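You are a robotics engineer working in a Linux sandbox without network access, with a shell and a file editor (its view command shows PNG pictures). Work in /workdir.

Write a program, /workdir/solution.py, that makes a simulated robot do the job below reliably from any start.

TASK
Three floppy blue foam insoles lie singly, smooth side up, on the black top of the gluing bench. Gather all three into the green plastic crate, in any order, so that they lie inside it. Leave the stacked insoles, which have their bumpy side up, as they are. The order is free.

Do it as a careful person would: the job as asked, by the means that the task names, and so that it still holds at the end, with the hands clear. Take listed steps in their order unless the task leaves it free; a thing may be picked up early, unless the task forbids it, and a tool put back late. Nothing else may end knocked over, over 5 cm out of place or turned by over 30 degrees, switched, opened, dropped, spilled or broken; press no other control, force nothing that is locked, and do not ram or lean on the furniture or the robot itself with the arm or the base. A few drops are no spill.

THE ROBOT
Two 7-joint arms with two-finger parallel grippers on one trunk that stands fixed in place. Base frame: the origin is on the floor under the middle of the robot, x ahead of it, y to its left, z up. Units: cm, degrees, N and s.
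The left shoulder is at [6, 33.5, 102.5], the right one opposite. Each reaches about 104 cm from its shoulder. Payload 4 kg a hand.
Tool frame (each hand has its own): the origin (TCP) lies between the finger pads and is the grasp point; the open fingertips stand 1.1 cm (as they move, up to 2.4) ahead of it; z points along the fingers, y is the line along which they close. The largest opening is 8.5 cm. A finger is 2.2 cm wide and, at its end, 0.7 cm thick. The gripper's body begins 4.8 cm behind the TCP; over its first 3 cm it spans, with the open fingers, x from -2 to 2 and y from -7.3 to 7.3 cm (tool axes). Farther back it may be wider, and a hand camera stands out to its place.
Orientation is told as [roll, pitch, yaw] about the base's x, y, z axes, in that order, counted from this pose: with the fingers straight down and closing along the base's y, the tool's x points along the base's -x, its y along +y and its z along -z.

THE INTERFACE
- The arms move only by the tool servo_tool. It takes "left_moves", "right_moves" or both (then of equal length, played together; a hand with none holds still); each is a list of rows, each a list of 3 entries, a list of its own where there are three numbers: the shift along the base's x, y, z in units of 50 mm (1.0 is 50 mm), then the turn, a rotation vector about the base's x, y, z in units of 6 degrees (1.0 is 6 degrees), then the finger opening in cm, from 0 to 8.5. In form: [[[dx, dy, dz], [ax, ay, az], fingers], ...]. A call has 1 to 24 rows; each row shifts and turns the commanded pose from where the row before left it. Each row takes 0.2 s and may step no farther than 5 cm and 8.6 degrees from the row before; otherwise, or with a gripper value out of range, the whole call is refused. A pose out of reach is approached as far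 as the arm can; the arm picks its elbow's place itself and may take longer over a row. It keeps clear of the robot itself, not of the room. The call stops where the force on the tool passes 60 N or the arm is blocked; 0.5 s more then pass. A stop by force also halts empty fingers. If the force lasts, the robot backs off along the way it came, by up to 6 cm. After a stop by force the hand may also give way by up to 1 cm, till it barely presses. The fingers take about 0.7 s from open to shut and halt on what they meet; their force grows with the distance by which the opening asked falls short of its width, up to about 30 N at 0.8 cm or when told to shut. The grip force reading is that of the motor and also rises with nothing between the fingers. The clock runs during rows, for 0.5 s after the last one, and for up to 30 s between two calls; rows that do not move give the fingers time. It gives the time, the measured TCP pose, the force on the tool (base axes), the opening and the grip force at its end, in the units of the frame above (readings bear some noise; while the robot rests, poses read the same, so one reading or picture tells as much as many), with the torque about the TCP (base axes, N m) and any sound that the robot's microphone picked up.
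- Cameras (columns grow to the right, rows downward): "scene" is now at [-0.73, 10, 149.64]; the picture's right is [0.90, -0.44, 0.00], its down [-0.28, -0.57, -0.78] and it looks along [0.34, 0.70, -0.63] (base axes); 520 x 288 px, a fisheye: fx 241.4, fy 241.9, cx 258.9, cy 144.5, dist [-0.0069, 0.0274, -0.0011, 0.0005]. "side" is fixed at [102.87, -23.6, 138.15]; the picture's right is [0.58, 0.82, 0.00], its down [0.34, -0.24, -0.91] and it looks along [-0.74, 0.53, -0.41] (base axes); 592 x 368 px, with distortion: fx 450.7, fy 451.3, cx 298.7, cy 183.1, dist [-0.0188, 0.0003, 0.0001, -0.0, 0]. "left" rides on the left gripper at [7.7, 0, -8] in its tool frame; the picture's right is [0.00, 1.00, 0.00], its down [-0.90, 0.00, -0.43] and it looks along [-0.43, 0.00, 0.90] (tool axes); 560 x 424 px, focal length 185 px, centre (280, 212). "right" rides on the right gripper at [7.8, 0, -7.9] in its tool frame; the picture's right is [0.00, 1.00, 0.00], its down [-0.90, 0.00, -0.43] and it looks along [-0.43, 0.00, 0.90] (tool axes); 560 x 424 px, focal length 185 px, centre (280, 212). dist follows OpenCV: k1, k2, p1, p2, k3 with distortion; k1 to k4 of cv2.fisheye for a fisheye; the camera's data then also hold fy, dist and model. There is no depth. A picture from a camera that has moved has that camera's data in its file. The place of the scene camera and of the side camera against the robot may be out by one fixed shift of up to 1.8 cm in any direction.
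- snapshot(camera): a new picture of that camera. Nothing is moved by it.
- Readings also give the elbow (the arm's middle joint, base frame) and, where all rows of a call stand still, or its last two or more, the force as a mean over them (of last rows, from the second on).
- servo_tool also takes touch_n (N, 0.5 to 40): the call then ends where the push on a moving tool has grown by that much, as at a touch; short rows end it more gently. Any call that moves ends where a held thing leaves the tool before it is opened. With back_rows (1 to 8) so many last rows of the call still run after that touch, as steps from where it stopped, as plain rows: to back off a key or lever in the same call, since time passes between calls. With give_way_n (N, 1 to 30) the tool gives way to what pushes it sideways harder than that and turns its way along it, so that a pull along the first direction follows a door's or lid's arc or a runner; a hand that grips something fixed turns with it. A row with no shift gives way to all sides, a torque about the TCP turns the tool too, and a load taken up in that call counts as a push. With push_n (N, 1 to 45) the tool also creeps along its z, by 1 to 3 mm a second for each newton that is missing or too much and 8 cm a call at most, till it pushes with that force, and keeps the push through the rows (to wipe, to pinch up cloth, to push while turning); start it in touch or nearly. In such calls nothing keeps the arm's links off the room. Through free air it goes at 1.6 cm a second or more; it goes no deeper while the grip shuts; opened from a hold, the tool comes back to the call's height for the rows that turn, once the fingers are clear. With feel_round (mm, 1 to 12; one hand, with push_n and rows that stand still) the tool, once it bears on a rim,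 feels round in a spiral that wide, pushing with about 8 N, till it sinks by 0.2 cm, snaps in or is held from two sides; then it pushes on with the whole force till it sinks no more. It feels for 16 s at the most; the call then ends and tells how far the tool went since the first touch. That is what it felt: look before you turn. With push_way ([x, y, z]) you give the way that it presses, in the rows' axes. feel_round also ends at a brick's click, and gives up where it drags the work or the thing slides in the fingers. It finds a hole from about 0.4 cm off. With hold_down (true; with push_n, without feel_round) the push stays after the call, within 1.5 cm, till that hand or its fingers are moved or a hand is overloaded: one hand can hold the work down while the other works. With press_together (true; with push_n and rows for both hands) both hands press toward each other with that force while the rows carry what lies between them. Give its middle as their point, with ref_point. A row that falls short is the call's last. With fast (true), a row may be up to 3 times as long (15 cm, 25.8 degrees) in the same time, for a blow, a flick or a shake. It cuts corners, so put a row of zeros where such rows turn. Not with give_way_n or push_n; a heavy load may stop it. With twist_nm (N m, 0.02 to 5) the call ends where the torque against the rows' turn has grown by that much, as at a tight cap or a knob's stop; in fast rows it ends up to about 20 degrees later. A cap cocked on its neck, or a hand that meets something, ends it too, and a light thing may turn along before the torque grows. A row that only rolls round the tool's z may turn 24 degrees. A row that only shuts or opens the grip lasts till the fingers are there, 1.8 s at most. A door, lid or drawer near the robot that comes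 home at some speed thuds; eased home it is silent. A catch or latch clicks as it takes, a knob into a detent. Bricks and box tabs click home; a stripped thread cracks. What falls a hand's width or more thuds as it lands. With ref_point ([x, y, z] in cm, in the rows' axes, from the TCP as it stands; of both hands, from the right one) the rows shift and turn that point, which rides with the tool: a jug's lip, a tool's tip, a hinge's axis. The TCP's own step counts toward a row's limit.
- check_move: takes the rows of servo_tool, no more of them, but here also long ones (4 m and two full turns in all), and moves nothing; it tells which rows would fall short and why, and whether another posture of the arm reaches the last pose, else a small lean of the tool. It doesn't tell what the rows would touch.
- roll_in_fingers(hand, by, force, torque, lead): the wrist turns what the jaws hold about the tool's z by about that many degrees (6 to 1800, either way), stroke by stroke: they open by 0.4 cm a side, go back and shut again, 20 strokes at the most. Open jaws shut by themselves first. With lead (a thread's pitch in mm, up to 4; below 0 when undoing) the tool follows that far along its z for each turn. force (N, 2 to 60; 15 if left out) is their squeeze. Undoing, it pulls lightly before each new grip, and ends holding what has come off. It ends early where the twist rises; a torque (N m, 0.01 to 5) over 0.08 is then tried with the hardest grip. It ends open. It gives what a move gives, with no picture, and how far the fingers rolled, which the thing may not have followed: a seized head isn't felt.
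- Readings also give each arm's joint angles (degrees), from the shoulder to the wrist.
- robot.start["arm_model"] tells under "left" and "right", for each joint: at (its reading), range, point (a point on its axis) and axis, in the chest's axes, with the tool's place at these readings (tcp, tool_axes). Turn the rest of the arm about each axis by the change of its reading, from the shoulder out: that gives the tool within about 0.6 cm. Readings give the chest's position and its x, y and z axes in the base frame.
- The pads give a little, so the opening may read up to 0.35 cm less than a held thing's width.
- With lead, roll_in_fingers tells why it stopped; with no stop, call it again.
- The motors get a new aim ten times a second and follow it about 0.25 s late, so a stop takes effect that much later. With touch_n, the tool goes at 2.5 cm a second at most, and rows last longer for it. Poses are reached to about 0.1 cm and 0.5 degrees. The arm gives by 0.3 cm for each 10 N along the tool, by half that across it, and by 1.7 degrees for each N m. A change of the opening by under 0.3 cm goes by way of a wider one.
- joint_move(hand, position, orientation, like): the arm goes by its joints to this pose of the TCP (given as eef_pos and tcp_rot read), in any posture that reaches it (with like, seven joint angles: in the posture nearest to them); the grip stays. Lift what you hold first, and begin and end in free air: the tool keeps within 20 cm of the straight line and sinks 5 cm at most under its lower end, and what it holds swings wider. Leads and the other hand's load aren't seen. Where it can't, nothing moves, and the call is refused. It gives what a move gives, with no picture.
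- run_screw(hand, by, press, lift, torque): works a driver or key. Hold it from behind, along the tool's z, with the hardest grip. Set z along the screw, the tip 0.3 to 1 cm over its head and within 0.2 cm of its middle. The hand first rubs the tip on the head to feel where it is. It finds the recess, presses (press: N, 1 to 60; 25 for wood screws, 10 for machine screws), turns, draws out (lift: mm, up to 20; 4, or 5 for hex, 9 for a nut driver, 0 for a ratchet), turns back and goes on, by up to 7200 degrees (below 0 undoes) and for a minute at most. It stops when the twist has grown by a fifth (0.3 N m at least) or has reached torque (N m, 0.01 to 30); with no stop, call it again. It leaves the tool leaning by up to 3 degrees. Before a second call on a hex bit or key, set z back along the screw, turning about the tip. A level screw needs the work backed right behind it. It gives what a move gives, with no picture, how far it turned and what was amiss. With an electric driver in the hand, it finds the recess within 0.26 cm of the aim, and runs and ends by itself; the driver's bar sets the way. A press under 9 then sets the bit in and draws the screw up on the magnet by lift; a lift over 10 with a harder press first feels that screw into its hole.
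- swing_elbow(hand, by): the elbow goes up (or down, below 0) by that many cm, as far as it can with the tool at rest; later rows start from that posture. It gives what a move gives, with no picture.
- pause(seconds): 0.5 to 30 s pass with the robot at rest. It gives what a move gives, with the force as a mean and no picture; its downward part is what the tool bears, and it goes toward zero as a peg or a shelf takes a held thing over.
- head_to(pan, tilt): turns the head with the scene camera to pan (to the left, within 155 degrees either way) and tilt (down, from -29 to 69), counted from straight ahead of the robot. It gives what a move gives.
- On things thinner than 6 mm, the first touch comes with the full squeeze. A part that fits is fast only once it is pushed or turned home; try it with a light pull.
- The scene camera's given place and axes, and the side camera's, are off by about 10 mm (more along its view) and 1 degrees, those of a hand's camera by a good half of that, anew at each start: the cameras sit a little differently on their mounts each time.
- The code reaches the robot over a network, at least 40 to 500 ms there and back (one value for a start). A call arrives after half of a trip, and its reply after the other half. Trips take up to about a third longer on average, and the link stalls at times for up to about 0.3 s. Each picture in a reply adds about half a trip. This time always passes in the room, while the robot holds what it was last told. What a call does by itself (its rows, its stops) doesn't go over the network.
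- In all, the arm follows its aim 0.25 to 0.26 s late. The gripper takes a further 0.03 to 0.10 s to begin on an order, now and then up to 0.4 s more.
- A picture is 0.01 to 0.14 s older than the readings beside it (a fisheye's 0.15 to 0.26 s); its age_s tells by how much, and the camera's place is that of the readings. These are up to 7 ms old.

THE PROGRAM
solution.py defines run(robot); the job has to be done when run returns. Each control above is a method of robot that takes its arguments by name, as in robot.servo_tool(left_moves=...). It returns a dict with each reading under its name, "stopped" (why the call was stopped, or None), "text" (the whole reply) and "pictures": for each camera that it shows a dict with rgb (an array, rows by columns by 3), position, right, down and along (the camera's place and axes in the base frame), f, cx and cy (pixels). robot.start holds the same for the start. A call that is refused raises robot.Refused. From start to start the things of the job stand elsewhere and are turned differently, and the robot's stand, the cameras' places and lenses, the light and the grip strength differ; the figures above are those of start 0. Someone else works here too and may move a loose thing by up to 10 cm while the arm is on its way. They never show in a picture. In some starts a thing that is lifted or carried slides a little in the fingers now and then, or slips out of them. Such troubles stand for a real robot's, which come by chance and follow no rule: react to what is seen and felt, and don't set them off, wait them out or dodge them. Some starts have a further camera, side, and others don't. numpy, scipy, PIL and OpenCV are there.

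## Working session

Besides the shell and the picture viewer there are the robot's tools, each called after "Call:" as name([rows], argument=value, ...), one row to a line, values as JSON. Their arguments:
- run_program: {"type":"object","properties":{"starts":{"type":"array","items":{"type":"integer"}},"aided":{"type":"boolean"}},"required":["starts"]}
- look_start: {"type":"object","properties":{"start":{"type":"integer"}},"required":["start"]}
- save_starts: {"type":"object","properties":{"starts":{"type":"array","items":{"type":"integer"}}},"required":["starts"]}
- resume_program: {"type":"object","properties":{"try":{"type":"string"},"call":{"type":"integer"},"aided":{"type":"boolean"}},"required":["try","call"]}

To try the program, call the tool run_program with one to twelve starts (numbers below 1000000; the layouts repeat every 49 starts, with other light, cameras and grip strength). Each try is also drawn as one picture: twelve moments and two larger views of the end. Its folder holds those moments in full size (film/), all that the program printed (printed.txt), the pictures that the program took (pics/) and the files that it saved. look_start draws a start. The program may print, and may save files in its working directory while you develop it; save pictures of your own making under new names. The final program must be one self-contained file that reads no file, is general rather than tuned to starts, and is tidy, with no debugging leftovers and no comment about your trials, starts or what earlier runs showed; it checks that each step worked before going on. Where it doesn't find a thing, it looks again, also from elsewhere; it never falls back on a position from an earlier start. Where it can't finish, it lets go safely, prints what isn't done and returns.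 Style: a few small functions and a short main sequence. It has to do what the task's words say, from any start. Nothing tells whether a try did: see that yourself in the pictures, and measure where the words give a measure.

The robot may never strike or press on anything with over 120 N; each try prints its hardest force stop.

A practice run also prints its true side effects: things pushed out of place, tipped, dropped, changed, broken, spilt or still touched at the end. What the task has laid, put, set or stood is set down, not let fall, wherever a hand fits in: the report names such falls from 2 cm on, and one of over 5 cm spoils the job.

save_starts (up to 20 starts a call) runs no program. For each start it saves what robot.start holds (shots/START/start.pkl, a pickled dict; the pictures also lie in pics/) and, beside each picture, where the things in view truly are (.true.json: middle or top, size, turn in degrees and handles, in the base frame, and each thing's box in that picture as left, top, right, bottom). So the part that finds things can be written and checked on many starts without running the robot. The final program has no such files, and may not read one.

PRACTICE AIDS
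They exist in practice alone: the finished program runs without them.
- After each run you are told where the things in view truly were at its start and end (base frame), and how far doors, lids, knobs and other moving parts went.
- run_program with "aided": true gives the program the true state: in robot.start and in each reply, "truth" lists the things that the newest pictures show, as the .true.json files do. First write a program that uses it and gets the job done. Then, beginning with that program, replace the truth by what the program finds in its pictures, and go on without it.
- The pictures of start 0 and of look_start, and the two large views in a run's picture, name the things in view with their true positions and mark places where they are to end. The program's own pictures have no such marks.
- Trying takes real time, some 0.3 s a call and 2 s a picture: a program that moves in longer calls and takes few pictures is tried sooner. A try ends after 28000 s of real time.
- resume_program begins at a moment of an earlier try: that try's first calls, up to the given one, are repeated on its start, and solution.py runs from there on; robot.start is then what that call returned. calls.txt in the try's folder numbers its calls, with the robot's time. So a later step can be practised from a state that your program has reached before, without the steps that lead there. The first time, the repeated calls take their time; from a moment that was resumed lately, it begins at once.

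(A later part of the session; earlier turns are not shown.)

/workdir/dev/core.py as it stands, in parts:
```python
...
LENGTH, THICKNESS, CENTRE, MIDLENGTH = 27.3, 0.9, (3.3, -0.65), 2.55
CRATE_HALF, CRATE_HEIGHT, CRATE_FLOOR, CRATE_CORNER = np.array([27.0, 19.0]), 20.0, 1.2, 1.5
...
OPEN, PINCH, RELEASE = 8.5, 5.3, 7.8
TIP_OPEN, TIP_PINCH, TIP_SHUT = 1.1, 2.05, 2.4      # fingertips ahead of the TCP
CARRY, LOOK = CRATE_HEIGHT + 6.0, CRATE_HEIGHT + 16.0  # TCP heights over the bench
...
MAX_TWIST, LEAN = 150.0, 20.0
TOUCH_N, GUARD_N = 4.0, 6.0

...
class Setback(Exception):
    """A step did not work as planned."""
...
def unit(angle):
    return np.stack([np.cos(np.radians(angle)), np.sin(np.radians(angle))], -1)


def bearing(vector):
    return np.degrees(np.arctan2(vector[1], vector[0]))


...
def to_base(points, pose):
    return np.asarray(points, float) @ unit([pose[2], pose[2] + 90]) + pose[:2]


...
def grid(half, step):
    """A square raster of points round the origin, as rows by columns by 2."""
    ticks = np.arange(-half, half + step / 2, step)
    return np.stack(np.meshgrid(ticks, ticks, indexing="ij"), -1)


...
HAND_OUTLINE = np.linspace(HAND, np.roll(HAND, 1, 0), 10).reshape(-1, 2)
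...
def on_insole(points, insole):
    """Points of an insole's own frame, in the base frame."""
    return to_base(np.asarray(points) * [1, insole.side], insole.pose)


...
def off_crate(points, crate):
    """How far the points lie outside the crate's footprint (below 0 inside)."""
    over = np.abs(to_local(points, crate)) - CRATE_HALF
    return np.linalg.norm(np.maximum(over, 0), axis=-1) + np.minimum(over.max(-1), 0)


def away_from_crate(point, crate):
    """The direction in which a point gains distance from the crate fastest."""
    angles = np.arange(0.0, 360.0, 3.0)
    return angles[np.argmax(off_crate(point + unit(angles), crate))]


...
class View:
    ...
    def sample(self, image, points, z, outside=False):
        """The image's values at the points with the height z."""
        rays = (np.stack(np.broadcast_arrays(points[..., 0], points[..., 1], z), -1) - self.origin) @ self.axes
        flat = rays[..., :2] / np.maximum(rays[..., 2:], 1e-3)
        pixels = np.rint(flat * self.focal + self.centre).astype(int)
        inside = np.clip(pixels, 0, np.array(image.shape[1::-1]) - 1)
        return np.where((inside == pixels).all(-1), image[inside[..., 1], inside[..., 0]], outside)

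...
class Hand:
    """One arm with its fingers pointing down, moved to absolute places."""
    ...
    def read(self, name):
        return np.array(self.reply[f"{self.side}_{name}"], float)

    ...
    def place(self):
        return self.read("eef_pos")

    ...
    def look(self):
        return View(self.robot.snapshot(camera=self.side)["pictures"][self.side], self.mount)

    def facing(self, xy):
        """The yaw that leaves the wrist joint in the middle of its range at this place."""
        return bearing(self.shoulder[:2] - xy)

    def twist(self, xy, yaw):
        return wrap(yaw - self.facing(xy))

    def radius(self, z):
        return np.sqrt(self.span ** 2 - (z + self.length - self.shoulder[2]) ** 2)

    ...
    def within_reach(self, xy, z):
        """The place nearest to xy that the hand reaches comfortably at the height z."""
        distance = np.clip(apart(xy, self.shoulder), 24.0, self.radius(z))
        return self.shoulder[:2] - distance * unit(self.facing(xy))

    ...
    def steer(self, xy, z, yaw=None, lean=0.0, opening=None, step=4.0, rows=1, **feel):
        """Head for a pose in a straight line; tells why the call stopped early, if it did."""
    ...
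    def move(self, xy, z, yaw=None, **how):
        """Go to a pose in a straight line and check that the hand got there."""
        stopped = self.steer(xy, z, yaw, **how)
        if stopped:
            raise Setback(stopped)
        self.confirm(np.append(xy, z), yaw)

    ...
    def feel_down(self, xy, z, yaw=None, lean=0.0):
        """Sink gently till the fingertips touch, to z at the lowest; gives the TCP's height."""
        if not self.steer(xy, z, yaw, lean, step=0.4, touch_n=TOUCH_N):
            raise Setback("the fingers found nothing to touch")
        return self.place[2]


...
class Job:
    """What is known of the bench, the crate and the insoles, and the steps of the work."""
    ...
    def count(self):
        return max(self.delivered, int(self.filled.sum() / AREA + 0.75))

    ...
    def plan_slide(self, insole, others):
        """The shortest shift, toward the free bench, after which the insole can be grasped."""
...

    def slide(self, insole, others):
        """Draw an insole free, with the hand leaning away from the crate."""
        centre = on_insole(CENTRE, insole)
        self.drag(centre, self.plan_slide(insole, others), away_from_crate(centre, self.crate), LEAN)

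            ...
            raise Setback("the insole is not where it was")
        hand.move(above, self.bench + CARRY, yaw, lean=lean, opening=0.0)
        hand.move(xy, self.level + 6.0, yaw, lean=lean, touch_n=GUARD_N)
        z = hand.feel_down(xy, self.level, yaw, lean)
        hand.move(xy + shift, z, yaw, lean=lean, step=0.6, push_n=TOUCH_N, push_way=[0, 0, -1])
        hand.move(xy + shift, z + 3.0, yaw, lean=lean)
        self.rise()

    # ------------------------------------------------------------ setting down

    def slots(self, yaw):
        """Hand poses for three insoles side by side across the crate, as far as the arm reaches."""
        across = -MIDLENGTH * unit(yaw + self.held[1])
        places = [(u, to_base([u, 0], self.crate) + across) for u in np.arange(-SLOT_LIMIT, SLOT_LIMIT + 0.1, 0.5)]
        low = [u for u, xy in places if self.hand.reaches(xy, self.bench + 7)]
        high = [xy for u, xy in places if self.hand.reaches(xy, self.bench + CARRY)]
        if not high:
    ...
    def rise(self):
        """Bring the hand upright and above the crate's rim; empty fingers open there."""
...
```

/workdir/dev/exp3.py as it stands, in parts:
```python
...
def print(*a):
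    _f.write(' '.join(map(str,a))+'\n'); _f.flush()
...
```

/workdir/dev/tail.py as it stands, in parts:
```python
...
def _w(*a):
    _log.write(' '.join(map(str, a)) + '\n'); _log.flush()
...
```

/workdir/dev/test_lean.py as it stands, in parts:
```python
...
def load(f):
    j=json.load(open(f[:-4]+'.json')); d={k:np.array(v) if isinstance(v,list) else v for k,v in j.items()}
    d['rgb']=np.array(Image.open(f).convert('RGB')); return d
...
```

Call:
run_program(starts=[2,3,4,7,13,14,15,16,17,18,20,21], aided=true)

```text
start 2: the program ran to its end; ended at 210 s after 103 calls; force stops 0; side effects: none; picture: runs/039_start2/film.png
truly, at the start (base frame, cm): size 43 right insole middle [39.4, 23.0, 72.5]; spare crate top [38.6, 67.5, 73.2], turned 87.0 degrees; size 43 right insole middle [39.4, 35.0, 72.5]; size 43 right insole middle [39.4, 11.0, 72.5]
truly, at the end (base frame, cm): size 43 right insole middle [37.9, 68.2, 73.7]; spare crate top [38.6, 67.5, 73.2], turned 87.0 degrees; size 43 right insole middle [38.7, 78.9, 73.7]; size 43 right insole middle [38.8, 50.6, 73.7]
truly, parts that move: glue roller turns from 0 (shut) to 360 (open) degrees: 0 at the start, 0 to 0 on the way, 0 at the end; belt switch turns from -45 (shut) to 45 (open) degrees: -45 at the start, -45 to -45 on the way, -45 at the end; belt speed dial turns from -45 (shut) to 45 (open) degrees: -45 at the start, -45 to -45 on the way, -45 at the end; gluer switch turns from -45 (shut) to 45 (open) degrees: -45 at the start, -45 to -45 on the way, -45 at the end; heater switch turns from -45 (shut) to 45 (open) degrees: -45 at the start, -45 to -45 on the way, -45 at the end
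Setback: EMULATED slip
Done: all three insoles lie in the crate.

start 3: the program ran to its end; ended at 191 s after 87 calls; force stops 0; side effects: none; picture: runs/039_start3/film.png
truly, at the start (base frame, cm): size 43 right insole middle [44.4, 28.0, 72.5]; spare crate top [39.0, 70.3, 73.2], turned 169.0 degrees; size 43 right insole middle [44.4, 40.0, 72.5]; size 43 right insole middle [44.4, 16.0, 72.5]
truly, at the end (base frame, cm): size 43 right insole middle [27.6, 71.9, 73.9]; spare crate top [39.0, 70.3, 73.2], turned 169.0 degrees; size 43 right insole middle [36.9, 61.2, 73.7]; size 43 right insole middle [40.1, 71.1, 74.2]
truly, parts that move: glue roller turns from 0 (shut) to 360 (open) degrees: 0 at the start, 0 to 0 on the way, 0 at the end; pressure roller turns from 0 (shut) to 360 (open) degrees: 0 at the start, 0 to 0 on the way, 0 at the end
Setback: EMULATED slip
Done: all three insoles lie in the crate.

start 4: the program ran to its end; ended at 203 s after 103 calls; force stops 0; side effects: none; picture: runs/039_start4/film.png
truly, at the start (base frame, cm): size 43 right insole middle [44.4, 28.0, 72.5]; spare crate top [41.1, 78.3, 73.2], turned 71.0 degrees; size 43 right insole middle [44.4, 40.0, 72.5]; size 43 right insole middle [44.4, 16.0, 72.5]
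truly, at the end (base frame, cm): size 43 right insole middle [38.7, 62.4, 73.7]; spare crate top [41.1, 78.3, 73.2], turned 71.0 degrees; size 43 right insole middle [44.3, 89.4, 73.7]; size 43 right insole middle [40.6, 79.0, 73.7]
truly, parts that move: glue roller turns from 0 (shut) to 360 (open) degrees: 0 at the start, 0 to 0 on the way, 0 at the end; belt switch turns from -45 (shut) to 45 (open) degrees: -45 at the start, -45 to -45 on the way, -45 at the end; belt speed dial turns from -45 (shut) to 45 (open) degrees: -45 at the start, -45 to -45 on the way, -45 at the end; gluer switch turns from -45 (shut) to 45 (open) degrees: -45 at the start, -45 to -45 on the way, -45 at the end; heater switch turns from -45 (shut) to 45 (open) degrees: -45 at the start, -45 to -45 on the way, -45 at the end; temperature dial turns from -45 (shut) to 45 (open) degrees: 0 at the start, 0 to 0 on the way, 0 at the end
Setback: EMULATED slip
Done: all three insoles lie in the crate.

start 7: the program ran to its end; ended at 191 s after 85 calls; force stops 0; side effects: none; picture: runs/039_start7/film.png
truly, at the start (base frame, cm): size 43 right insole middle [39.4, 23.0, 72.5]; spare crate top [29.9, 75.1, 73.2], turned 166.0 degrees; size 43 right insole middle [39.4, 35.0, 72.5]; size 43 right insole middle [39.4, 11.0, 72.5]
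truly, at the end (base frame, cm): size 43 right insole middle [39.8, 66.5, 73.7]; spare crate top [29.9, 75.1, 73.2], turned 166.0 degrees; size 43 right insole middle [29.2, 74.8, 73.7]; size 43 right insole middle [18.6, 77.1, 73.7]
truly, parts that move: glue roller turns from 0 (shut) to 360 (open) degrees: 0 at the start, 0 to 0 on the way, 0 at the end; pressure roller turns from 0 (shut) to 360 (open) degrees: 0 at the start, 0 to 0 on the way, 0 at the end; gluer switch turns from -45 (shut) to 45 (open) degrees: -45 at the start, -45 to -45 on the way, -45 at the end; belt switch turns from -45 (shut) to 45 (open) degrees: -45 at the start, -45 to -45 on the way, -45 at the end; belt speed dial turns from -45 (shut) to 45 (open) degrees: -45 at the start, -45 to -45 on the way, -45 at the end
Setback: EMULATED slip
Done: all three insoles lie in the crate.

start 13: the program ran to its end; ended at 180 s after 85 calls; force stops 0; side effects: none; picture: runs/039_start13/film.png
truly, at the start (base frame, cm): size 43 right insole middle [39.4, 23.0, 72.5]; spare crate top [30.9, 80.9, 73.2], turned 43.0 degrees; size 43 right insole middle [39.4, 35.0, 72.5]; size 43 right insole middle [39.4, 11.0, 72.5]
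truly, at the end (base frame, cm): size 43 right insole middle [25.1, 65.6, 73.7]; spare crate top [30.9, 80.9, 73.2], turned 43.0 degrees; size 43 right insole middle [30.9, 80.0, 73.7]; size 43 right insole middle [39.2, 87.6, 73.7]
truly, parts that move: glue roller turns from 0 (shut) to 360 (open) degrees: 0 at the start, 0 to 0 on the way, 0 at the end; pressure roller turns from 0 (shut) to 360 (open) degrees: 0 at the start, 0 to 0 on the way, 0 at the end; gluer switch turns from -45 (shut) to 45 (open) degrees: -45 at the start, -45 to -45 on the way, -45 at the end; belt switch turns from -45 (shut) to 45 (open) degrees: -45 at the start, -45 to -45 on the way, -45 at the end; belt speed dial turns from -45 (shut) to 45 (open) degrees: -45 at the start, -45 to -45 on the way, -45 at the end; heater switch turns from -45 (shut) to 45 (open) degrees: -45 at the start, -45 to -45 on the way, -45 at the end; temperature dial turns from -45 (shut) to 45 (open) degrees: 0 at the start, 0 to 0 on the way, 0 at the end; emergency stop slides from 0 (shut) to 7 (open) mm: 0 at the start, 0 to 0 on the way, 0 at the end
Setback: EMULATED slip
Done: all three insoles lie in the crate.

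start 14: the program ran to its end; ended at 522 s after 254 calls; force stops 0; side effects: spare crate tipped; spare crate on the floor; spare crate was pushed out of place; spare crate was dropped, not set down; picture: runs/039_start14/film.png
truly, at the start (base frame, cm): size 43 right insole middle [58.3, -4.5, 72.5]; spare crate top [81.5, 35.5, 73.2], turned 143.0 degrees; size 43 right insole middle [66.8, 4.0, 72.5]; size 43 right insole middle [49.8, -13.0, 72.5]
truly, at the end (base frame, cm): size 43 right insole middle [33.9, 63.4, 1.0]; spare crate top [10.9, 59.1, 19.6], turned 7.0 degrees; size 43 right insole middle [43.6, 62.6, 0.6]; size 43 right insole middle [47.6, 53.7, 0.4]; size 43 left insole middle [64.3, -74.1, 96.3]; size 43 left insole middle [61.7, -70.4, 88.6]; size 43 left insole middle [63.1, -72.3, 92.0]; size 43 left insole middle [62.2, -70.9, 89.5]; size 43 left insole middle [63.8, -72.8, 92.8]; size 43 left insole middle [64.0, -73.8, 93.7]; size 43 left insole middle [62.8, -72.3, 90.3]; size 43 left insole middle [63.6, -72.1, 91.1]; size 43 left insole middle [64.8, -74.4, 95.3]; size 43 left insole middle [62.2, -70.6, 87.7]; size 43 left insole middle [65.0, -73.9, 94.5]; size 43 left insole middle [62.2, -70.4, 86.9]
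Setback: EMULATED slip
Setback: the crate is not clearly in sight
Setback: the crate is not clearly in sight
Setback: the crate is not clearly in sight
Setback: the crate is not clearly in sight
Setback: the crate is not clearly in sight
Setback: the crate is not clearly in sight
Setback: the crate is not clearly in sight
Setback: the crate is not clearly in sight
Setback: the crate is not clearly in sight
Setback: the crate is not clearly in sight
Setback: the crate is not clearly in sight
Setback: the crate is not clearly in sight
Setback: the crate is not clearly in sight
Setback: the crate is not clearly in sight
Setback: the crate is not clearly in sight
Setback: the crate is not clearly in sight
Setback: the crate is not clearly in sight
Setback: the crate is not clearly in sight
Setback: the crate is not clearly in sight
Setback: the crate is not clearly in sight
Setback: the crate is not clearly in sight
Setback: the crate is not clearly in sight
Not done: only 2 of the 3 insoles are seen to lie in the crate.

start 15: the program ran to its end; ended at 186 s after 91 calls; force stops 0; side effects: none; picture: runs/039_start15/film.png
truly, at the start (base frame, cm): size 43 right insole middle [39.4, 18.0, 72.5]; spare crate top [28.1, 71.8, 73.2], turned 70.0 degrees; size 43 right insole middle [39.4, 30.0, 72.5]; size 43 right insole middle [39.4, 6.0, 72.5]
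truly, at the end (base frame, cm): size 43 right insole middle [19.9, 57.7, 73.7]; spare crate top [28.1, 71.8, 73.2], turned 70.0 degrees; size 43 right insole middle [28.5, 72.6, 73.7]; size 43 right insole middle [31.7, 83.0, 73.7]
truly, parts that move: pressure roller turns from 0 (shut) to 360 (open) degrees: 0 at the start, 0 to 0 on the way, 0 at the end; glue roller turns from 0 (shut) to 360 (open) degrees: 0 at the start, 0 to 0 on the way, 0 at the end; belt switch turns from -45 (shut) to 45 (open) degrees: -45 at the start, -45 to -45 on the way, -45 at the end; gluer switch turns from -45 (shut) to 45 (open) degrees: -45 at the start, -45 to -45 on the way, -45 at the end; belt speed dial turns from -45 (shut) to 45 (open) degrees: -45 at the start, -45 to -45 on the way, -45 at the end; heater switch turns from -45 (shut) to 45 (open) degrees: -45 at the start, -45 to -45 on the way, -45 at the end; temperature dial turns from -45 (shut) to 45 (open) degrees: 0 at the start, 0 to 0 on the way, 0 at the end
Setback: EMULATED slip
Done: all three insoles lie in the crate.

start 16: the program ran to its end; ended at 189 s after 87 calls; force stops 0; side effects: none; picture: runs/039_start16/film.png
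truly, at the start (base frame, cm): size 43 right insole middle [39.4, 23.0, 72.5]; spare crate top [31.8, 78.1, 73.2], turned -87.0 degrees; size 43 right insole middle [39.4, 35.0, 72.5]; size 43 right insole middle [39.4, 11.0, 72.5]
truly, at the end (base frame, cm): size 43 right insole middle [32.0, 67.4, 73.7]; spare crate top [31.8, 78.1, 73.2], turned -87.0 degrees; size 43 right insole middle [31.1, 78.5, 73.7]; size 43 right insole middle [35.4, 62.9, 74.3]
truly, parts that move: glue roller turns from 0 (shut) to 360 (open) degrees: 0 at the start, 0 to 0 on the way, 0 at the end; pressure roller turns from 0 (shut) to 360 (open) degrees: 0 at the start, 0 to 0 on the way, 0 at the end
Setback: EMULATED slip
Done: all three insoles lie in the crate.

start 17: the program ran to its end; ended at 182 s after 85 calls; force stops 0; side effects: none; picture: runs/039_start17/film.png
truly, at the start (base frame, cm): size 43 right insole middle [39.4, 23.0, 72.5]; spare crate top [33.8, 80.8, 73.2], turned -60.0 degrees; size 43 right insole middle [39.4, 35.0, 72.5]; size 43 right insole middle [39.4, 11.0, 72.5]
truly, at the end (base frame, cm): size 43 right insole middle [32.9, 80.8, 73.7]; spare crate top [33.8, 80.8, 73.2], turned -60.0 degrees; size 43 right insole middle [37.0, 65.3, 73.7]; size 43 right insole middle [27.6, 90.2, 73.7]
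truly, parts that move: glue roller turns from 0 (shut) to 360 (open) degrees: 0 at the start, 0 to 0 on the way, 0 at the end; pressure roller turns from 0 (shut) to 360 (open) degrees: 0 at the start, 0 to 0 on the way, 0 at the end; gluer switch turns from -45 (shut) to 45 (open) degrees: -45 at the start, -45 to -45 on the way, -45 at the end; belt switch turns from -45 (shut) to 45 (open) degrees: -45 at the start, -45 to -45 on the way, -45 at the end; belt speed dial turns from -45 (shut) to 45 (open) degrees: -45 at the start, -45 to -45 on the way, -45 at the end; heater switch turns from -45 (shut) to 45 (open) degrees: -45 at the start, -45 to -45 on the way, -45 at the end; temperature dial turns from -45 (shut) to 45 (open) degrees: 0 at the start, 0 to 0 on the way, 0 at the end
Setback: EMULATED slip
Done: all three insoles lie in the crate.

start 18: the program ran to its end; ended at 181 s after 89 calls; force stops 0; side effects: none; picture: runs/039_start18/film.png
truly, at the start (base frame, cm): size 43 right insole middle [39.4, 23.0, 72.5]; spare crate top [30.6, 79.0, 73.2], turned 47.0 degrees; size 43 right insole middle [39.4, 35.0, 72.5]; size 43 right insole middle [39.4, 11.0, 72.5]
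truly, at the end (base frame, cm): size 43 right insole middle [23.2, 70.0, 73.7]; spare crate top [30.6, 79.0, 73.2], turned 47.0 degrees; size 43 right insole middle [31.3, 78.5, 73.7]; size 43 right insole middle [32.7, 60.2, 76.9]
truly, parts that move: glue roller turns from 0 (shut) to 360 (open) degrees: 0 at the start, 0 to 0 on the way, 0 at the end; pressure roller turns from 0 (shut) to 360 (open) degrees: 0 at the start, 0 to 0 on the way, 0 at the end; belt switch turns from -45 (shut) to 45 (open) degrees: -45 at the start, -45 to -45 on the way, -45 at the end; belt speed dial turns from -45 (shut) to 45 (open) degrees: -45 at the start, -45 to -45 on the way, -45 at the end; gluer switch turns from -45 (shut) to 45 (open) degrees: -45 at the start, -45 to -45 on the way, -45 at the end
Setback: EMULATED slip
Done: all three insoles lie in the crate.

start 20: the program ran to its end; ended at 173 s after 85 calls; force stops 0; side effects: none; picture: runs/039_start20/film.png
truly, at the start (base frame, cm): size 43 right insole middle [39.4, 18.0, 72.5]; spare crate top [31.0, 74.6, 73.2], turned -75.0 degrees; size 43 right insole middle [39.4, 30.0, 72.5]; size 43 right insole middle [39.4, 6.0, 72.5]; spare crate middle [31.0, 74.6, 82.0], turned -75.0 degrees
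truly, at the end (base frame, cm): size 43 right insole middle [34.7, 63.5, 73.7]; spare crate top [31.0, 74.6, 73.2], turned -75.0 degrees; size 43 right insole middle [30.3, 74.6, 73.7]; size 43 right insole middle [27.3, 85.4, 73.7]
truly, parts that move: glue roller turns from 0 (shut) to 360 (open) degrees: 0 at the start, 0 to 0 on the way, 0 at the end; pressure roller turns from 0 (shut) to 360 (open) degrees: 0 at the start, 0 to 0 on the way, 0 at the end
Setback: EMULATED slip
Done: all three insoles lie in the crate.

start 21: the program ran to its end; ended at 234 s after 103 calls; force stops 0; side effects: none; picture: runs/039_start21/film.png
truly, at the start (base frame, cm): size 43 right insole middle [39.4, 23.0, 72.5]; spare crate top [40.7, 65.5, 73.2], turned -103.0 degrees; size 43 right insole middle [39.5, 33.6, 72.5]; size 43 right insole middle [39.4, 11.0, 72.5]
truly, at the end (base frame, cm): size 43 right insole middle [40.4, 66.2, 73.7]; spare crate top [40.7, 65.5, 73.2], turned -103.0 degrees; size 43 right insole middle [38.4, 48.9, 74.1]; size 43 right insole middle [36.8, 56.0, 73.7]
truly, parts that move: glue roller turns from 0 (shut) to 360 (open) degrees: 0 at the start, 0 to 0 on the way, 0 at the end; gluer switch turns from -45 (shut) to 45 (open) degrees: -45 at the start, -45 to -45 on the way, -45 at the end; belt switch turns from -45 (shut) to 45 (open) degrees: -45 at the start, -45 to -45 on the way, -45 at the end; pressure roller turns from 0 (shut) to 360 (open) degrees: 0 at the start, 0 to 0 on the way, 0 at the end
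Setback: EMULATED slip
Done: all three insoles lie in the crate.
```

```bash
cd /workdir && sed -n '/SLIP at/,$p' runs/039_start14/log.txt | grep -v "snap" | cut -c1-200 | sed -n '1,200p' | grep -n -B6 -A22 "leaning (" | head -60; grep -c "leaning (" runs/039_*/log.txt
```

```text
4-  == locate_crate [ 81.63  35.53 -36.89]
5-83 servo l t179 [52.7, 0.28, 107.46] [0.0, -0.2, 144.8] F [-0.2, -0.4, 0.1] w 8.53 g 0.0  <genexpr>/look_over/move/steer
6-  == find_loose ([], np.float64(2.0618556701030926), 2)
7-  == find_leaning None
8-85 servo l t185 [68.31, 35.14, 107.55] [0.1, 0.0, -178.6] F [0.1, -0.7, -0.4] w 8.53 g 0.0  <genexpr>/look_over/move/steer
9-  == find_loose ([], np.float64(2.5), 2)
10:  == find_leaning (array([65.25, 24.08]), array([-0.1 ,  0.99]))
11-87 servo l t190 [63.91, 38.29, 97.53] [0.1, 0.0, -84.3] F [0.4, 0.4, 0.5] w 8.53 g 0.1  lay_flat/drag/move/steer
12-89 servo l t192 [63.79, 38.32, 97.41] [-0.3, 0.1, -83.9] F [0.2, 0.1, 0.0] w 0.0 g 16.2  lay_flat/drag/move/steer
13-90 servo l t201 [64.16, 34.28, 78.47] [0.1, 0.0, -83.9] F [-0.8, 0.2, -0.5] w 0.0 g 16.7  lay_flat/drag/move/steer
14-91 servo l t203 [64.19, 34.27, 76.4] [0.1, 0.0, -83.9] F [-0.3, 0.1, 0.5] w 0.0 g 16.3 stopped in row 8 (left hand): the force on the tool changed by as much as was asked; the commanded pose now lies 
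15-92 servo l t207 [63.2, 43.28, 75.24] [0.1, 0.0, -83.9] F [-0.1, 0.8, 0.6] w 0.0 g 16.6  lay_flat/drag/move/steer
16-93 servo l t208 [63.24, 43.02, 78.87] [-0.7, -0.8, -84.3] F [2.4, -0.5, -9.4] w 0.0 g 16.3  lay_flat/drag/move/steer
17-94 servo l t211 [63.23, 43.13, 97.79] [0.4, 0.1, -84.2] F [0.0, 0.8, -0.3] w 0.0 g 16.6  drag/rise/move/steer
18-95 servo l t213 [63.25, 43.27, 98.01] [0.4, 0.2, -84.2] F [-0.5, 0.2, -0.9] w 8.52 g 0.0  drag/rise/move/steer
19-  == lay_flat 
20-97 servo l t216 [63.23, 43.17, 107.56] [0.0, -0.1, -84.2] F [-0.8, 0.1, -0.4] w 8.52 g 0.0  locate_crate/look_over/move/steer
21-98 joint l t220 [41.37, 50.41, 107.53] [0.2, 0.0, -154.5] F [0.5, 0.7, -0.1] w 8.52 g 0.2  fetch/locate_crate/look_over/travel
22-99 servo l t221 [41.42, 50.52, 107.42] [-0.2, 0.2, -154.5] F [0.0, 0.3, -0.3] w 8.52 g 0.1  locate_crate/look_over/move/steer
23-101 servo l t224 [47.76, 46.09, 107.54] [-0.2, 0.0, -94.5] F [-0.6, -0.1, -0.7] w 8.52 g 0.0  locate_crate/look_over/move/steer
24-103 servo l t230 [41.96, 58.15, 107.57] [0.0, 0.0, 145.2] F [0.4, -0.5, 0.5] w 8.52 g 0.1  locate_crate/look_over/move/steer
25-  !! locate_crate the crate is not clearly in sight
26-106 servo l t237 [41.38, 50.48, 107.49] [0.1, 0.1, -154.2] F [-0.2, 0.0, 0.3] w 8.52 g 0.1  locate_crate/look_over/move/steer
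27-108 servo l t240 [47.69, 46.05, 107.37] [0.2, -0.3, -94.5] F [0.0, 0.4, -0.1] w 8.52 g 0.1  locate_crate/look_over/move/steer
28-110 servo l t245 [41.93, 58.11, 107.63] [-0.1, -0.1, 145.3] F [-0.1, 0.0, 0.1] w 8.52 g 0.0  locate_crate/look_over/move/steer
29-  !! locate_crate the crate is not clearly in sight
30-113 servo l t250 [41.31, 50.44, 107.41] [-0.1, 0.0, -154.3] F [0.2, 1.0, -0.6] w 8.52 g 0.0  locate_crate/look_over/move/steer
31-115 servo l t254 [47.82, 46.1, 107.43] [0.0, 0.0, -94.4] F [0.4, 0.8, -0.1] w 8.52 g 0.1  locate_crate/look_over/move/steer
32-117 servo l t259 [41.94, 58.17, 107.53] [0.1, 0.1, 145.0] F [-0.5, 0.2, -1.7] w 8.52 g 0.0  locate_crate/look_over/move/steer
runs/039_start13/log.txt:0
runs/039_start14/log.txt:1
runs/039_start15/log.txt:0
runs/039_start16/log.txt:0
runs/039_start17/log.txt:0
runs/039_start18/log.txt:0
runs/039_start2/log.txt:0
runs/039_start20/log.txt:0
runs/039_start21/log.txt:0
runs/039_start3/log.txt:0
runs/039_start4/log.txt:0
runs/039_start7/log.txt:0
```

View /workdir/runs/039_start14/film.png

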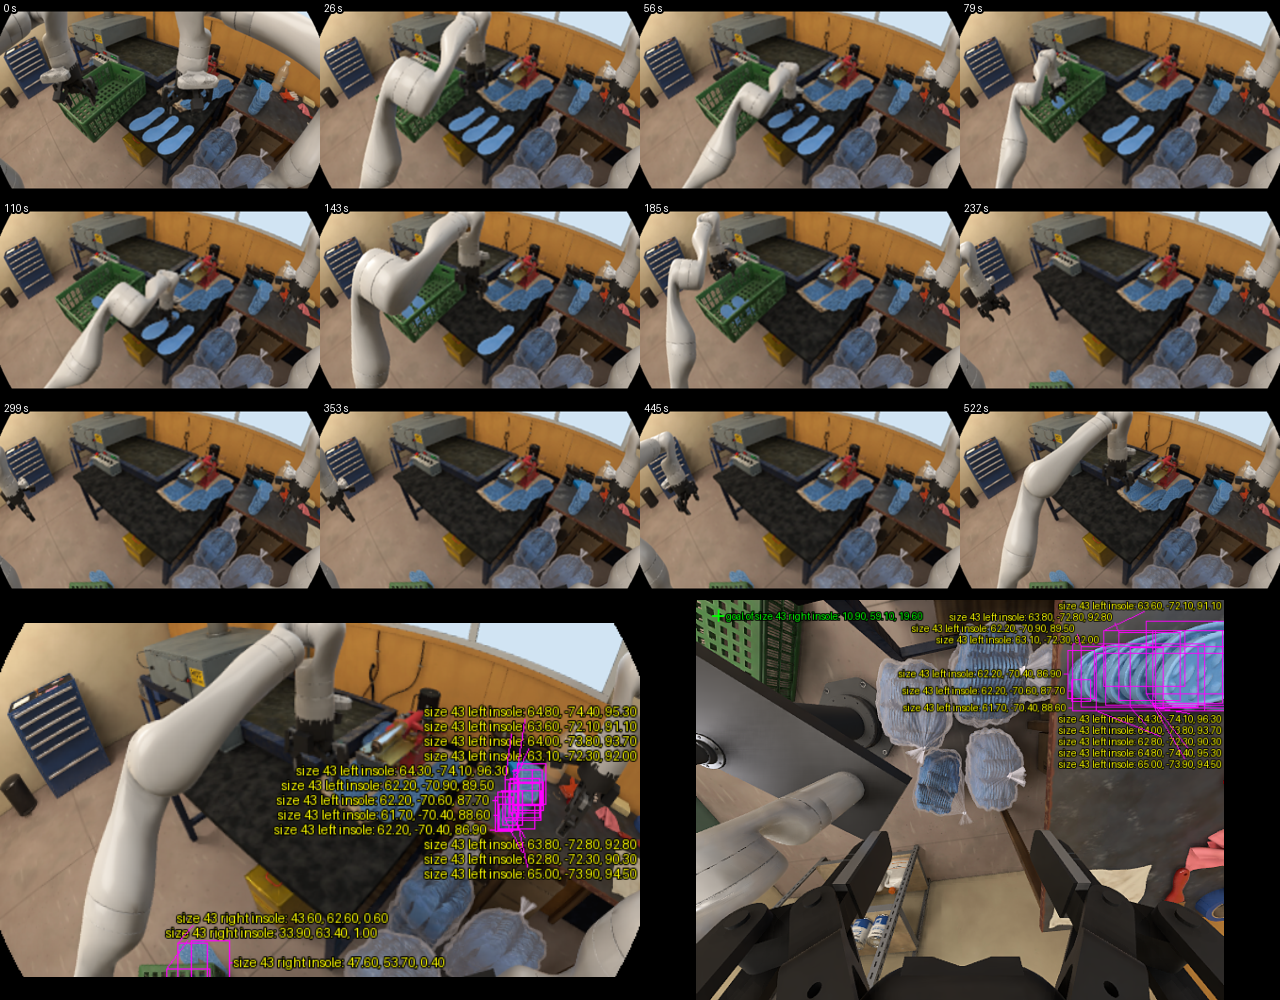

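```bash
cd /workdir && cat > dev/exp5.py <<'E'

def run(robot):
    np.set_printoptions(suppress=True, precision=2)
    r = robot.pause(seconds=0.5)
    class R:  # start with the arm model
        pass
    import pickle
    st = pickle.load(open('/workdir/shots/0/start.pkl', 'rb')) if False else None
    hand = Hand.__new__(Hand)
    hand.robot, hand.side, hand.reply = robot, 'left', r
    hand.shoulder = np.array([6, 33.5, 102.5]); hand.mount = np.zeros(6); hand.opening = 0.0
    if hand.place[0] > 50:
        top, way, crate = np.array([65.25, 24.08]), np.array([-0.1, 0.99]), np.array([81.63, 35.53, -36.89])
    else:
        top, way, crate = np.array([21.15, 64.87]), np.array([0.95, 0.32]), np.array([33.92, 80.66, -59.61])
    spot = top + way * 7.5 / max(abs(off_crate(top + way, crate)), 0.5)
    z = 72 + CRATE_FLOOR + 2 * THICKNESS + TIP_SHUT
    def show(t):
        robot.snapshot(camera='left'); p = robot.pause(seconds=1)
        print(t, hand.place, p['left_wrist_force'], hand.reply['stopped'])
    hand.steer(spot, 95); show('above')
    hand.steer(spot, 84, touch_n=3); show('half')
    hand.steer(spot, z, touch_n=3); show('down')
    hand.steer(spot + 10 * way, z, touch_n=3); show('drawn')
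    hand.steer(spot + 10 * way, 98); show('up')
    hand.steer(hand.place[:2], 107, opening=8.5); show('up')
E
cat dev/core.py dev/exp5.py > solution.py; sed -n '84,90p' runs/039_start14/calls.txt | cut -c1-150;  sed -n '84,88p' runs/037_start17/calls.txt | cut -c1-150
```

```text
84 179.7 s snapshot
85 184.6 s servo_tool
86 184.8 s snapshot
87 190.5 s servo_tool
88 190.8 s snapshot
89 192.4 s servo_tool
90 201.0 s servo_tool
84 184.5 s snapshot
85 188.6 s servo_tool
86 190.1 s servo_tool
87 198.6 s servo_tool
88 200.6 s servo_tool
```

Call:
resume_program(try="039_start14", call=89, aided=true)

```text
start 14: the program ran to its end; ended at 225 s after 19 calls; force stops 0; side effects: none; picture: runs/040_start14/film.png
truly, at the start (base frame, cm): size 43 right insole middle [58.3, -4.5, 72.5]; spare crate top [81.5, 35.5, 73.2], turned 143.0 degrees; size 43 right insole middle [66.8, 4.0, 72.5]; size 43 right insole middle [49.8, -13.0, 72.5]
truly, at the end (base frame, cm): size 43 right insole middle [71.0, 49.6, 73.7]; spare crate top [81.4, 35.5, 73.2], turned 143.0 degrees; size 43 right insole middle [80.0, 37.5, 73.7]; size 43 right insole middle [67.6, 41.6, 74.3]; spare crate middle [81.4, 35.5, 82.0], turned 143.0 degrees; size 43 left insole middle [64.3, -74.1, 96.3]; size 43 left insole middle [61.7, -70.4, 88.6]; size 43 left insole middle [63.1, -72.3, 92.0]; size 43 left insole middle [62.2, -70.9, 89.5]; size 43 left insole middle [63.8, -72.8, 92.8]; size 43 left insole middle [64.0, -73.8, 93.7]; size 43 left insole middle [62.8, -72.3, 90.3]; size 43 left insole middle [63.6, -72.1, 91.1]; size 43 left insole middle [64.8, -74.4, 95.3]; size 43 left insole middle [62.2, -70.6, 87.7]; size 43 left insole middle [65.0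, -73.9, 94.5]
above [64.2  33.99 95.08] [0.2, -0.3, 0.1] None
half [64.24 34.22 83.99] [-1.0, 1.2, 0.4] None
down [64.32 34.09 77.52] [-0.4, -0.4, 1.5] None
drawn [63.28 41.87 77.4 ] [1.1, -0.4, -0.6] stopped in row 3 (left hand): the force on the tool changed by as much as was asked; the commanded pose now lies on the row's line, as far along as the tool got
up [63.38 44.   97.98] [-0.5, 0.1, 0.5] None
up [ 63.35  43.86 106.95] [-0.8, 0.0, -0.5] None
```

Call:
resume_program(try="037_start17", call=86, aided=true)

```text
start 17: the program ran to its end; ended at 222 s after 19 calls; force stops 0; side effects: none; picture: runs/041_start17/film.png
truly, at the start (base frame, cm): size 43 right insole middle [39.4, 23.0, 72.5]; spare crate top [33.8, 80.8, 73.2], turned -60.0 degrees; size 43 right insole middle [39.4, 35.0, 72.5]; size 43 right insole middle [39.4, 11.0, 72.5]
truly, at the end (base frame, cm): size 43 right insole middle [42.6, 72.0, 73.7]; spare crate top [33.8, 80.8, 73.2], turned -60.0 degrees; size 43 right insole middle [33.1, 80.8, 73.7]; size 43 right insole middle [34.1, 70.0, 74.4]; spare crate middle [33.8, 80.8, 82.0], turned -60.0 degrees; gluer switch middle [58.2, 100.5, 83.1], turned to -45.0 degrees (shut -45.0, open 45.0)
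truly, parts that move: glue roller turns from 0 (shut) to 360 (open) degrees: 0 at the start, 0 to 0 on the way, 0 at the end; pressure roller turns from 0 (shut) to 360 (open) degrees: 0 at the start, 0 to 0 on the way, 0 at the end; gluer switch turns from -45 (shut) to 45 (open) degrees: -45 at the start, -45 to -45 on the way, -45 at the end; belt switch turns from -45 (shut) to 45 (open) degrees: -45 at the start, -45 to -45 on the way, -45 at the end; belt speed dial turns from -45 (shut) to 45 (open) degrees: -45 at the start, -45 to -45 on the way, -45 at the end; heater switch turns from -45 (shut) to 45 (open) degrees: -45 at the start, -45 to -45 on the way, -45 at the end
above [28.54 67.25 95.04] [0.6, -0.5, 0.2] None
half [28.35 67.5  83.92] [0.0, 0.6, 0.9] None
down [28.42 67.3  77.87] [0.8, 1.9, 1.5] stopped in row 2 (left hand): the force on the tool changed by as much as was asked; the commanded pose now lies on the row's line, as far along as the tool got
drawn [37.92 70.3  77.55] [0.0, 0.4, 0.1] None
up [37.86 70.66 98.08] [0.7, -0.6, 0.9] None
up [ 37.93  70.67 107.04] [0.6, -0.2, -0.5] None
```

```bash
cd /workdir && python3 - <<'E'
p='dev/core.py'; s=open(p).read()
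def rep(a,b):
    global s
    assert s.count(a)==1,(a,s.count(a))
    s=s.replace(a,b)
def cut(a,b,new):
    global s
    i=s.index(a); j=s.index(b,i)
    s=s[:i]+new+s[j:]
cut('    def slide(self, insole, others):','    # ------------------------------------------------------------ setting down','''    def hover(self, spot, yaw, lean=0.0):
        """See that an insole is at the spot, and shut the fingers high above it."""
        hand, z = self.hand, self.bench + CARRY
        above = hand.within_reach(spot - 5 * unit(yaw), z)
        hand.move(above, z, yaw, opening=OPEN)
        view = hand.look()
        if view.sample(view.blue, spot + grid(1.0, 0.5), self.level).mean() < 0.6:
            raise Setback("the insole is not where it was")
        hand.move(above, z, yaw, lean=lean, opening=0.0)

    def slide(self, insole, others):
        """Press on the insole with shut fingers, leaning away from the crate, and draw it free."""
        hand, shift, centre = self.hand, self.plan_slide(insole, others), on_insole(CENTRE, insole)
        yaw = hand.nearest_yaw(centre, away_from_crate(centre, self.crate) + 180)
        xy = centre - TIP_SHUT * np.sin(np.radians(LEAN)) * unit(yaw)
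        self.hover(centre, yaw, LEAN)
        hand.move(xy, self.level + 6.0, yaw, lean=LEAN, touch_n=GUARD_N)
        z = hand.feel_down(xy, self.level, yaw, LEAN)
        hand.move(xy + shift, z, yaw, lean=LEAN, step=0.6, push_n=TOUCH_N, push_way=[0, 0, -1])
        hand.move(xy + shift, z + 3.0, yaw, lean=LEAN)
        self.rise()

    def lay_flat(self, top, way):
        """Stroke a leaning insole off the wall without pressing on the crate, which could tip."""
        self.filled[:] = False
        side, yaw = np.sign(off_crate(top + 5 * way, self.crate)), self.hand.nearest_yaw(top, bearing(-way))
        stroke = [xy for xy in top + np.outer(np.arange(7, 24), way)
                  if np.min(side * off_crate(to_base(HAND_OUTLINE, [*xy, yaw]), self.crate)) > 1.5][:11]
        if not stroke:
            raise Setback("the hand has no room at the leaning insole")
        z = self.felt + THICKNESS + TIP_SHUT + (CRATE_FLOOR + 1.5 * THICKNESS) * (side < 0)
        self.hover(stroke[0], yaw)
        for xy in (stroke[0], stroke[-1]):
            self.hand.steer(xy, z, yaw, touch_n=STROKE_N)
        self.rise()

''')
rep('TOUCH_N, GUARD_N = 4.0, 6.0','STROKE_N, TOUCH_N, GUARD_N = 2.5, 4.0, 6.0')
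rep('''    def radius(self, z):
''','''    def nearest_yaw(self, xy, yaw):
        """The yaw, or the nearest one that the wrist joint's range allows at this place."""
        return self.facing(xy) + np.clip(self.twist(xy, yaw), -MAX_TWIST, MAX_TWIST)

    def radius(self, z):
''')
open(p,'w').write(s)
E
cat dev/core.py dev/tail.py dev/slip2.py > solution.py && python3 -c "import solution; print('ok')"
```

```text
ok
```

Call:
run_program(starts=[14], aided=true)

```text
start 14: the program ran to its end; ended at 264 s after 113 calls; force stops 0; side effects: none; picture: runs/042_start14/film.png
truly, at the start (base frame, cm): size 43 right insole middle [58.3, -4.5, 72.5]; spare crate top [81.5, 35.5, 73.2], turned 143.0 degrees; size 43 right insole middle [66.8, 4.0, 72.5]; size 43 right insole middle [49.8, -13.0, 72.5]
truly, at the end (base frame, cm): size 43 right insole middle [71.4, 48.3, 73.7]; spare crate top [81.5, 35.5, 73.2], turned 143.0 degrees; size 43 right insole middle [80.1, 37.6, 73.7]; size 43 right insole middle [72.4, 37.7, 74.6]; size 43 left insole middle [64.3, -74.1, 96.3]; size 43 left insole middle [63.1, -72.3, 92.0]; size 43 left insole middle [61.7, -70.4, 88.6]; size 43 left insole middle [62.2, -70.9, 89.5]; size 43 left insole middle [63.8, -72.8, 92.8]; size 43 left insole middle [64.0, -73.8, 93.7]; size 43 left insole middle [62.8, -72.3, 90.3]; size 43 left insole middle [63.6, -72.1, 91.1]; size 43 left insole middle [64.8, -74.4, 95.3]; size 43 left insole middle [62.2, -70.6, 87.7]; size 43 left insole middle [65.0, -73.9, 94.5]; size 43 left insole middle [62.2, -70.4, 86.9]
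Setback: EMULATED slip
Done: all three insoles lie in the crate.
```

```bash
cd /workdir && cat > dev/slip3.py <<'E'

# ---- dev: let an insole go across the rim
_deliver = Job.deliver
def _d(self):
    if 'plan' not in self.__dict__:
        st = self.hand.robot.start
        self.rng = np.random.default_rng(int(abs(st['left_eef_pos'][0] * 977 + st['left_wrist_force'][0] * 131 + st['left_wrist_force'][1] * 1310)) + SEED)
        self.plan = int(self.rng.integers(0, 3))
    self.plan -= 1
    if self.plan != -1:
        return _deliver(self)
    rng, hand = self.rng, self.hand
    p = self.home + rng.uniform(-4, 8) * unit(0.0)
    for _ in range(3):
        out = away_from_crate(p, self.crate)
        p = p - unit(out) * (off_crate(p, self.crate) - 0.5)
    d = rng.choice(SIDES) * rng.uniform(4, 9)
    centre = p + d * unit(out)
    yaws = [y for y in (out + rng.uniform(-25, 25) + np.array([0, 180])) if abs(hand.twist(centre, y)) < MAX_TWIST]
    yaw = rng.choice(yaws)
    xy = centre - MIDLENGTH * unit(yaw + self.held[1])
    hand.move(xy, self.bench + CARRY, yaw)
    hand.move(xy, self.bench + CARRY - 2, yaw)
    hand.move(xy, self.bench + CARRY - 2, yaw, opening=7.6, rows=3)
    _w('SLIP at', xy, d)
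    raise Setback('EMULATED slip')
Job.deliver = _d
SEED, SIDES = 0, [1, 1, -1]
E
cat dev/core.py dev/tail.py dev/slip3.py > solution.py && python3 -c "import solution; print('ok')"
```

```text
ok
```

Call:
run_program(starts=[0], aided=true)

```text
start 0: the program ran to its end; ended at 230 s after 113 calls; force stops 0; side effects: insole on the floor; picture: runs/043_start0/film.png
truly, at the start (base frame, cm): size 43 right insole middle [39.4, 23.0, 72.5]; spare crate top [31.9, 77.8, 73.2], turned -52.0 degrees; size 43 right insole middle [39.4, 35.0, 72.5]; size 43 right insole middle [39.4, 11.0, 72.5]
truly, at the end (base frame, cm): size 43 right insole middle [17.0, 36.8, 0.4]; spare crate top [31.9, 77.8, 73.2], turned -52.0 degrees; size 43 right insole middle [31.1, 77.7, 73.7]; size 43 right insole middle [38.1, 69.2, 73.7]
truly, parts that move: glue roller turns from 0 (shut) to 360 (open) degrees: 0 at the start, 0 to 0 on the way, 0 at the end; pressure roller turns from 0 (shut) to 360 (open) degrees: 0 at the start, 0 to 0 on the way, 0 at the end; gluer switch turns from -45 (shut) to 45 (open) degrees: -45 at the start, -45 to -45 on the way, -45 at the end; belt switch turns from -45 (shut) to 45 (open) degrees: -45 at the start, -45 to -45 on the way, -45 at the end; belt speed dial turns from -45 (shut) to 45 (open) degrees: -45 at the start, -45 to -45 on the way, -45 at the end
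Setback: EMULATED slip
Not done: only 2 of the 3 insoles are seen to lie in the crate.
```

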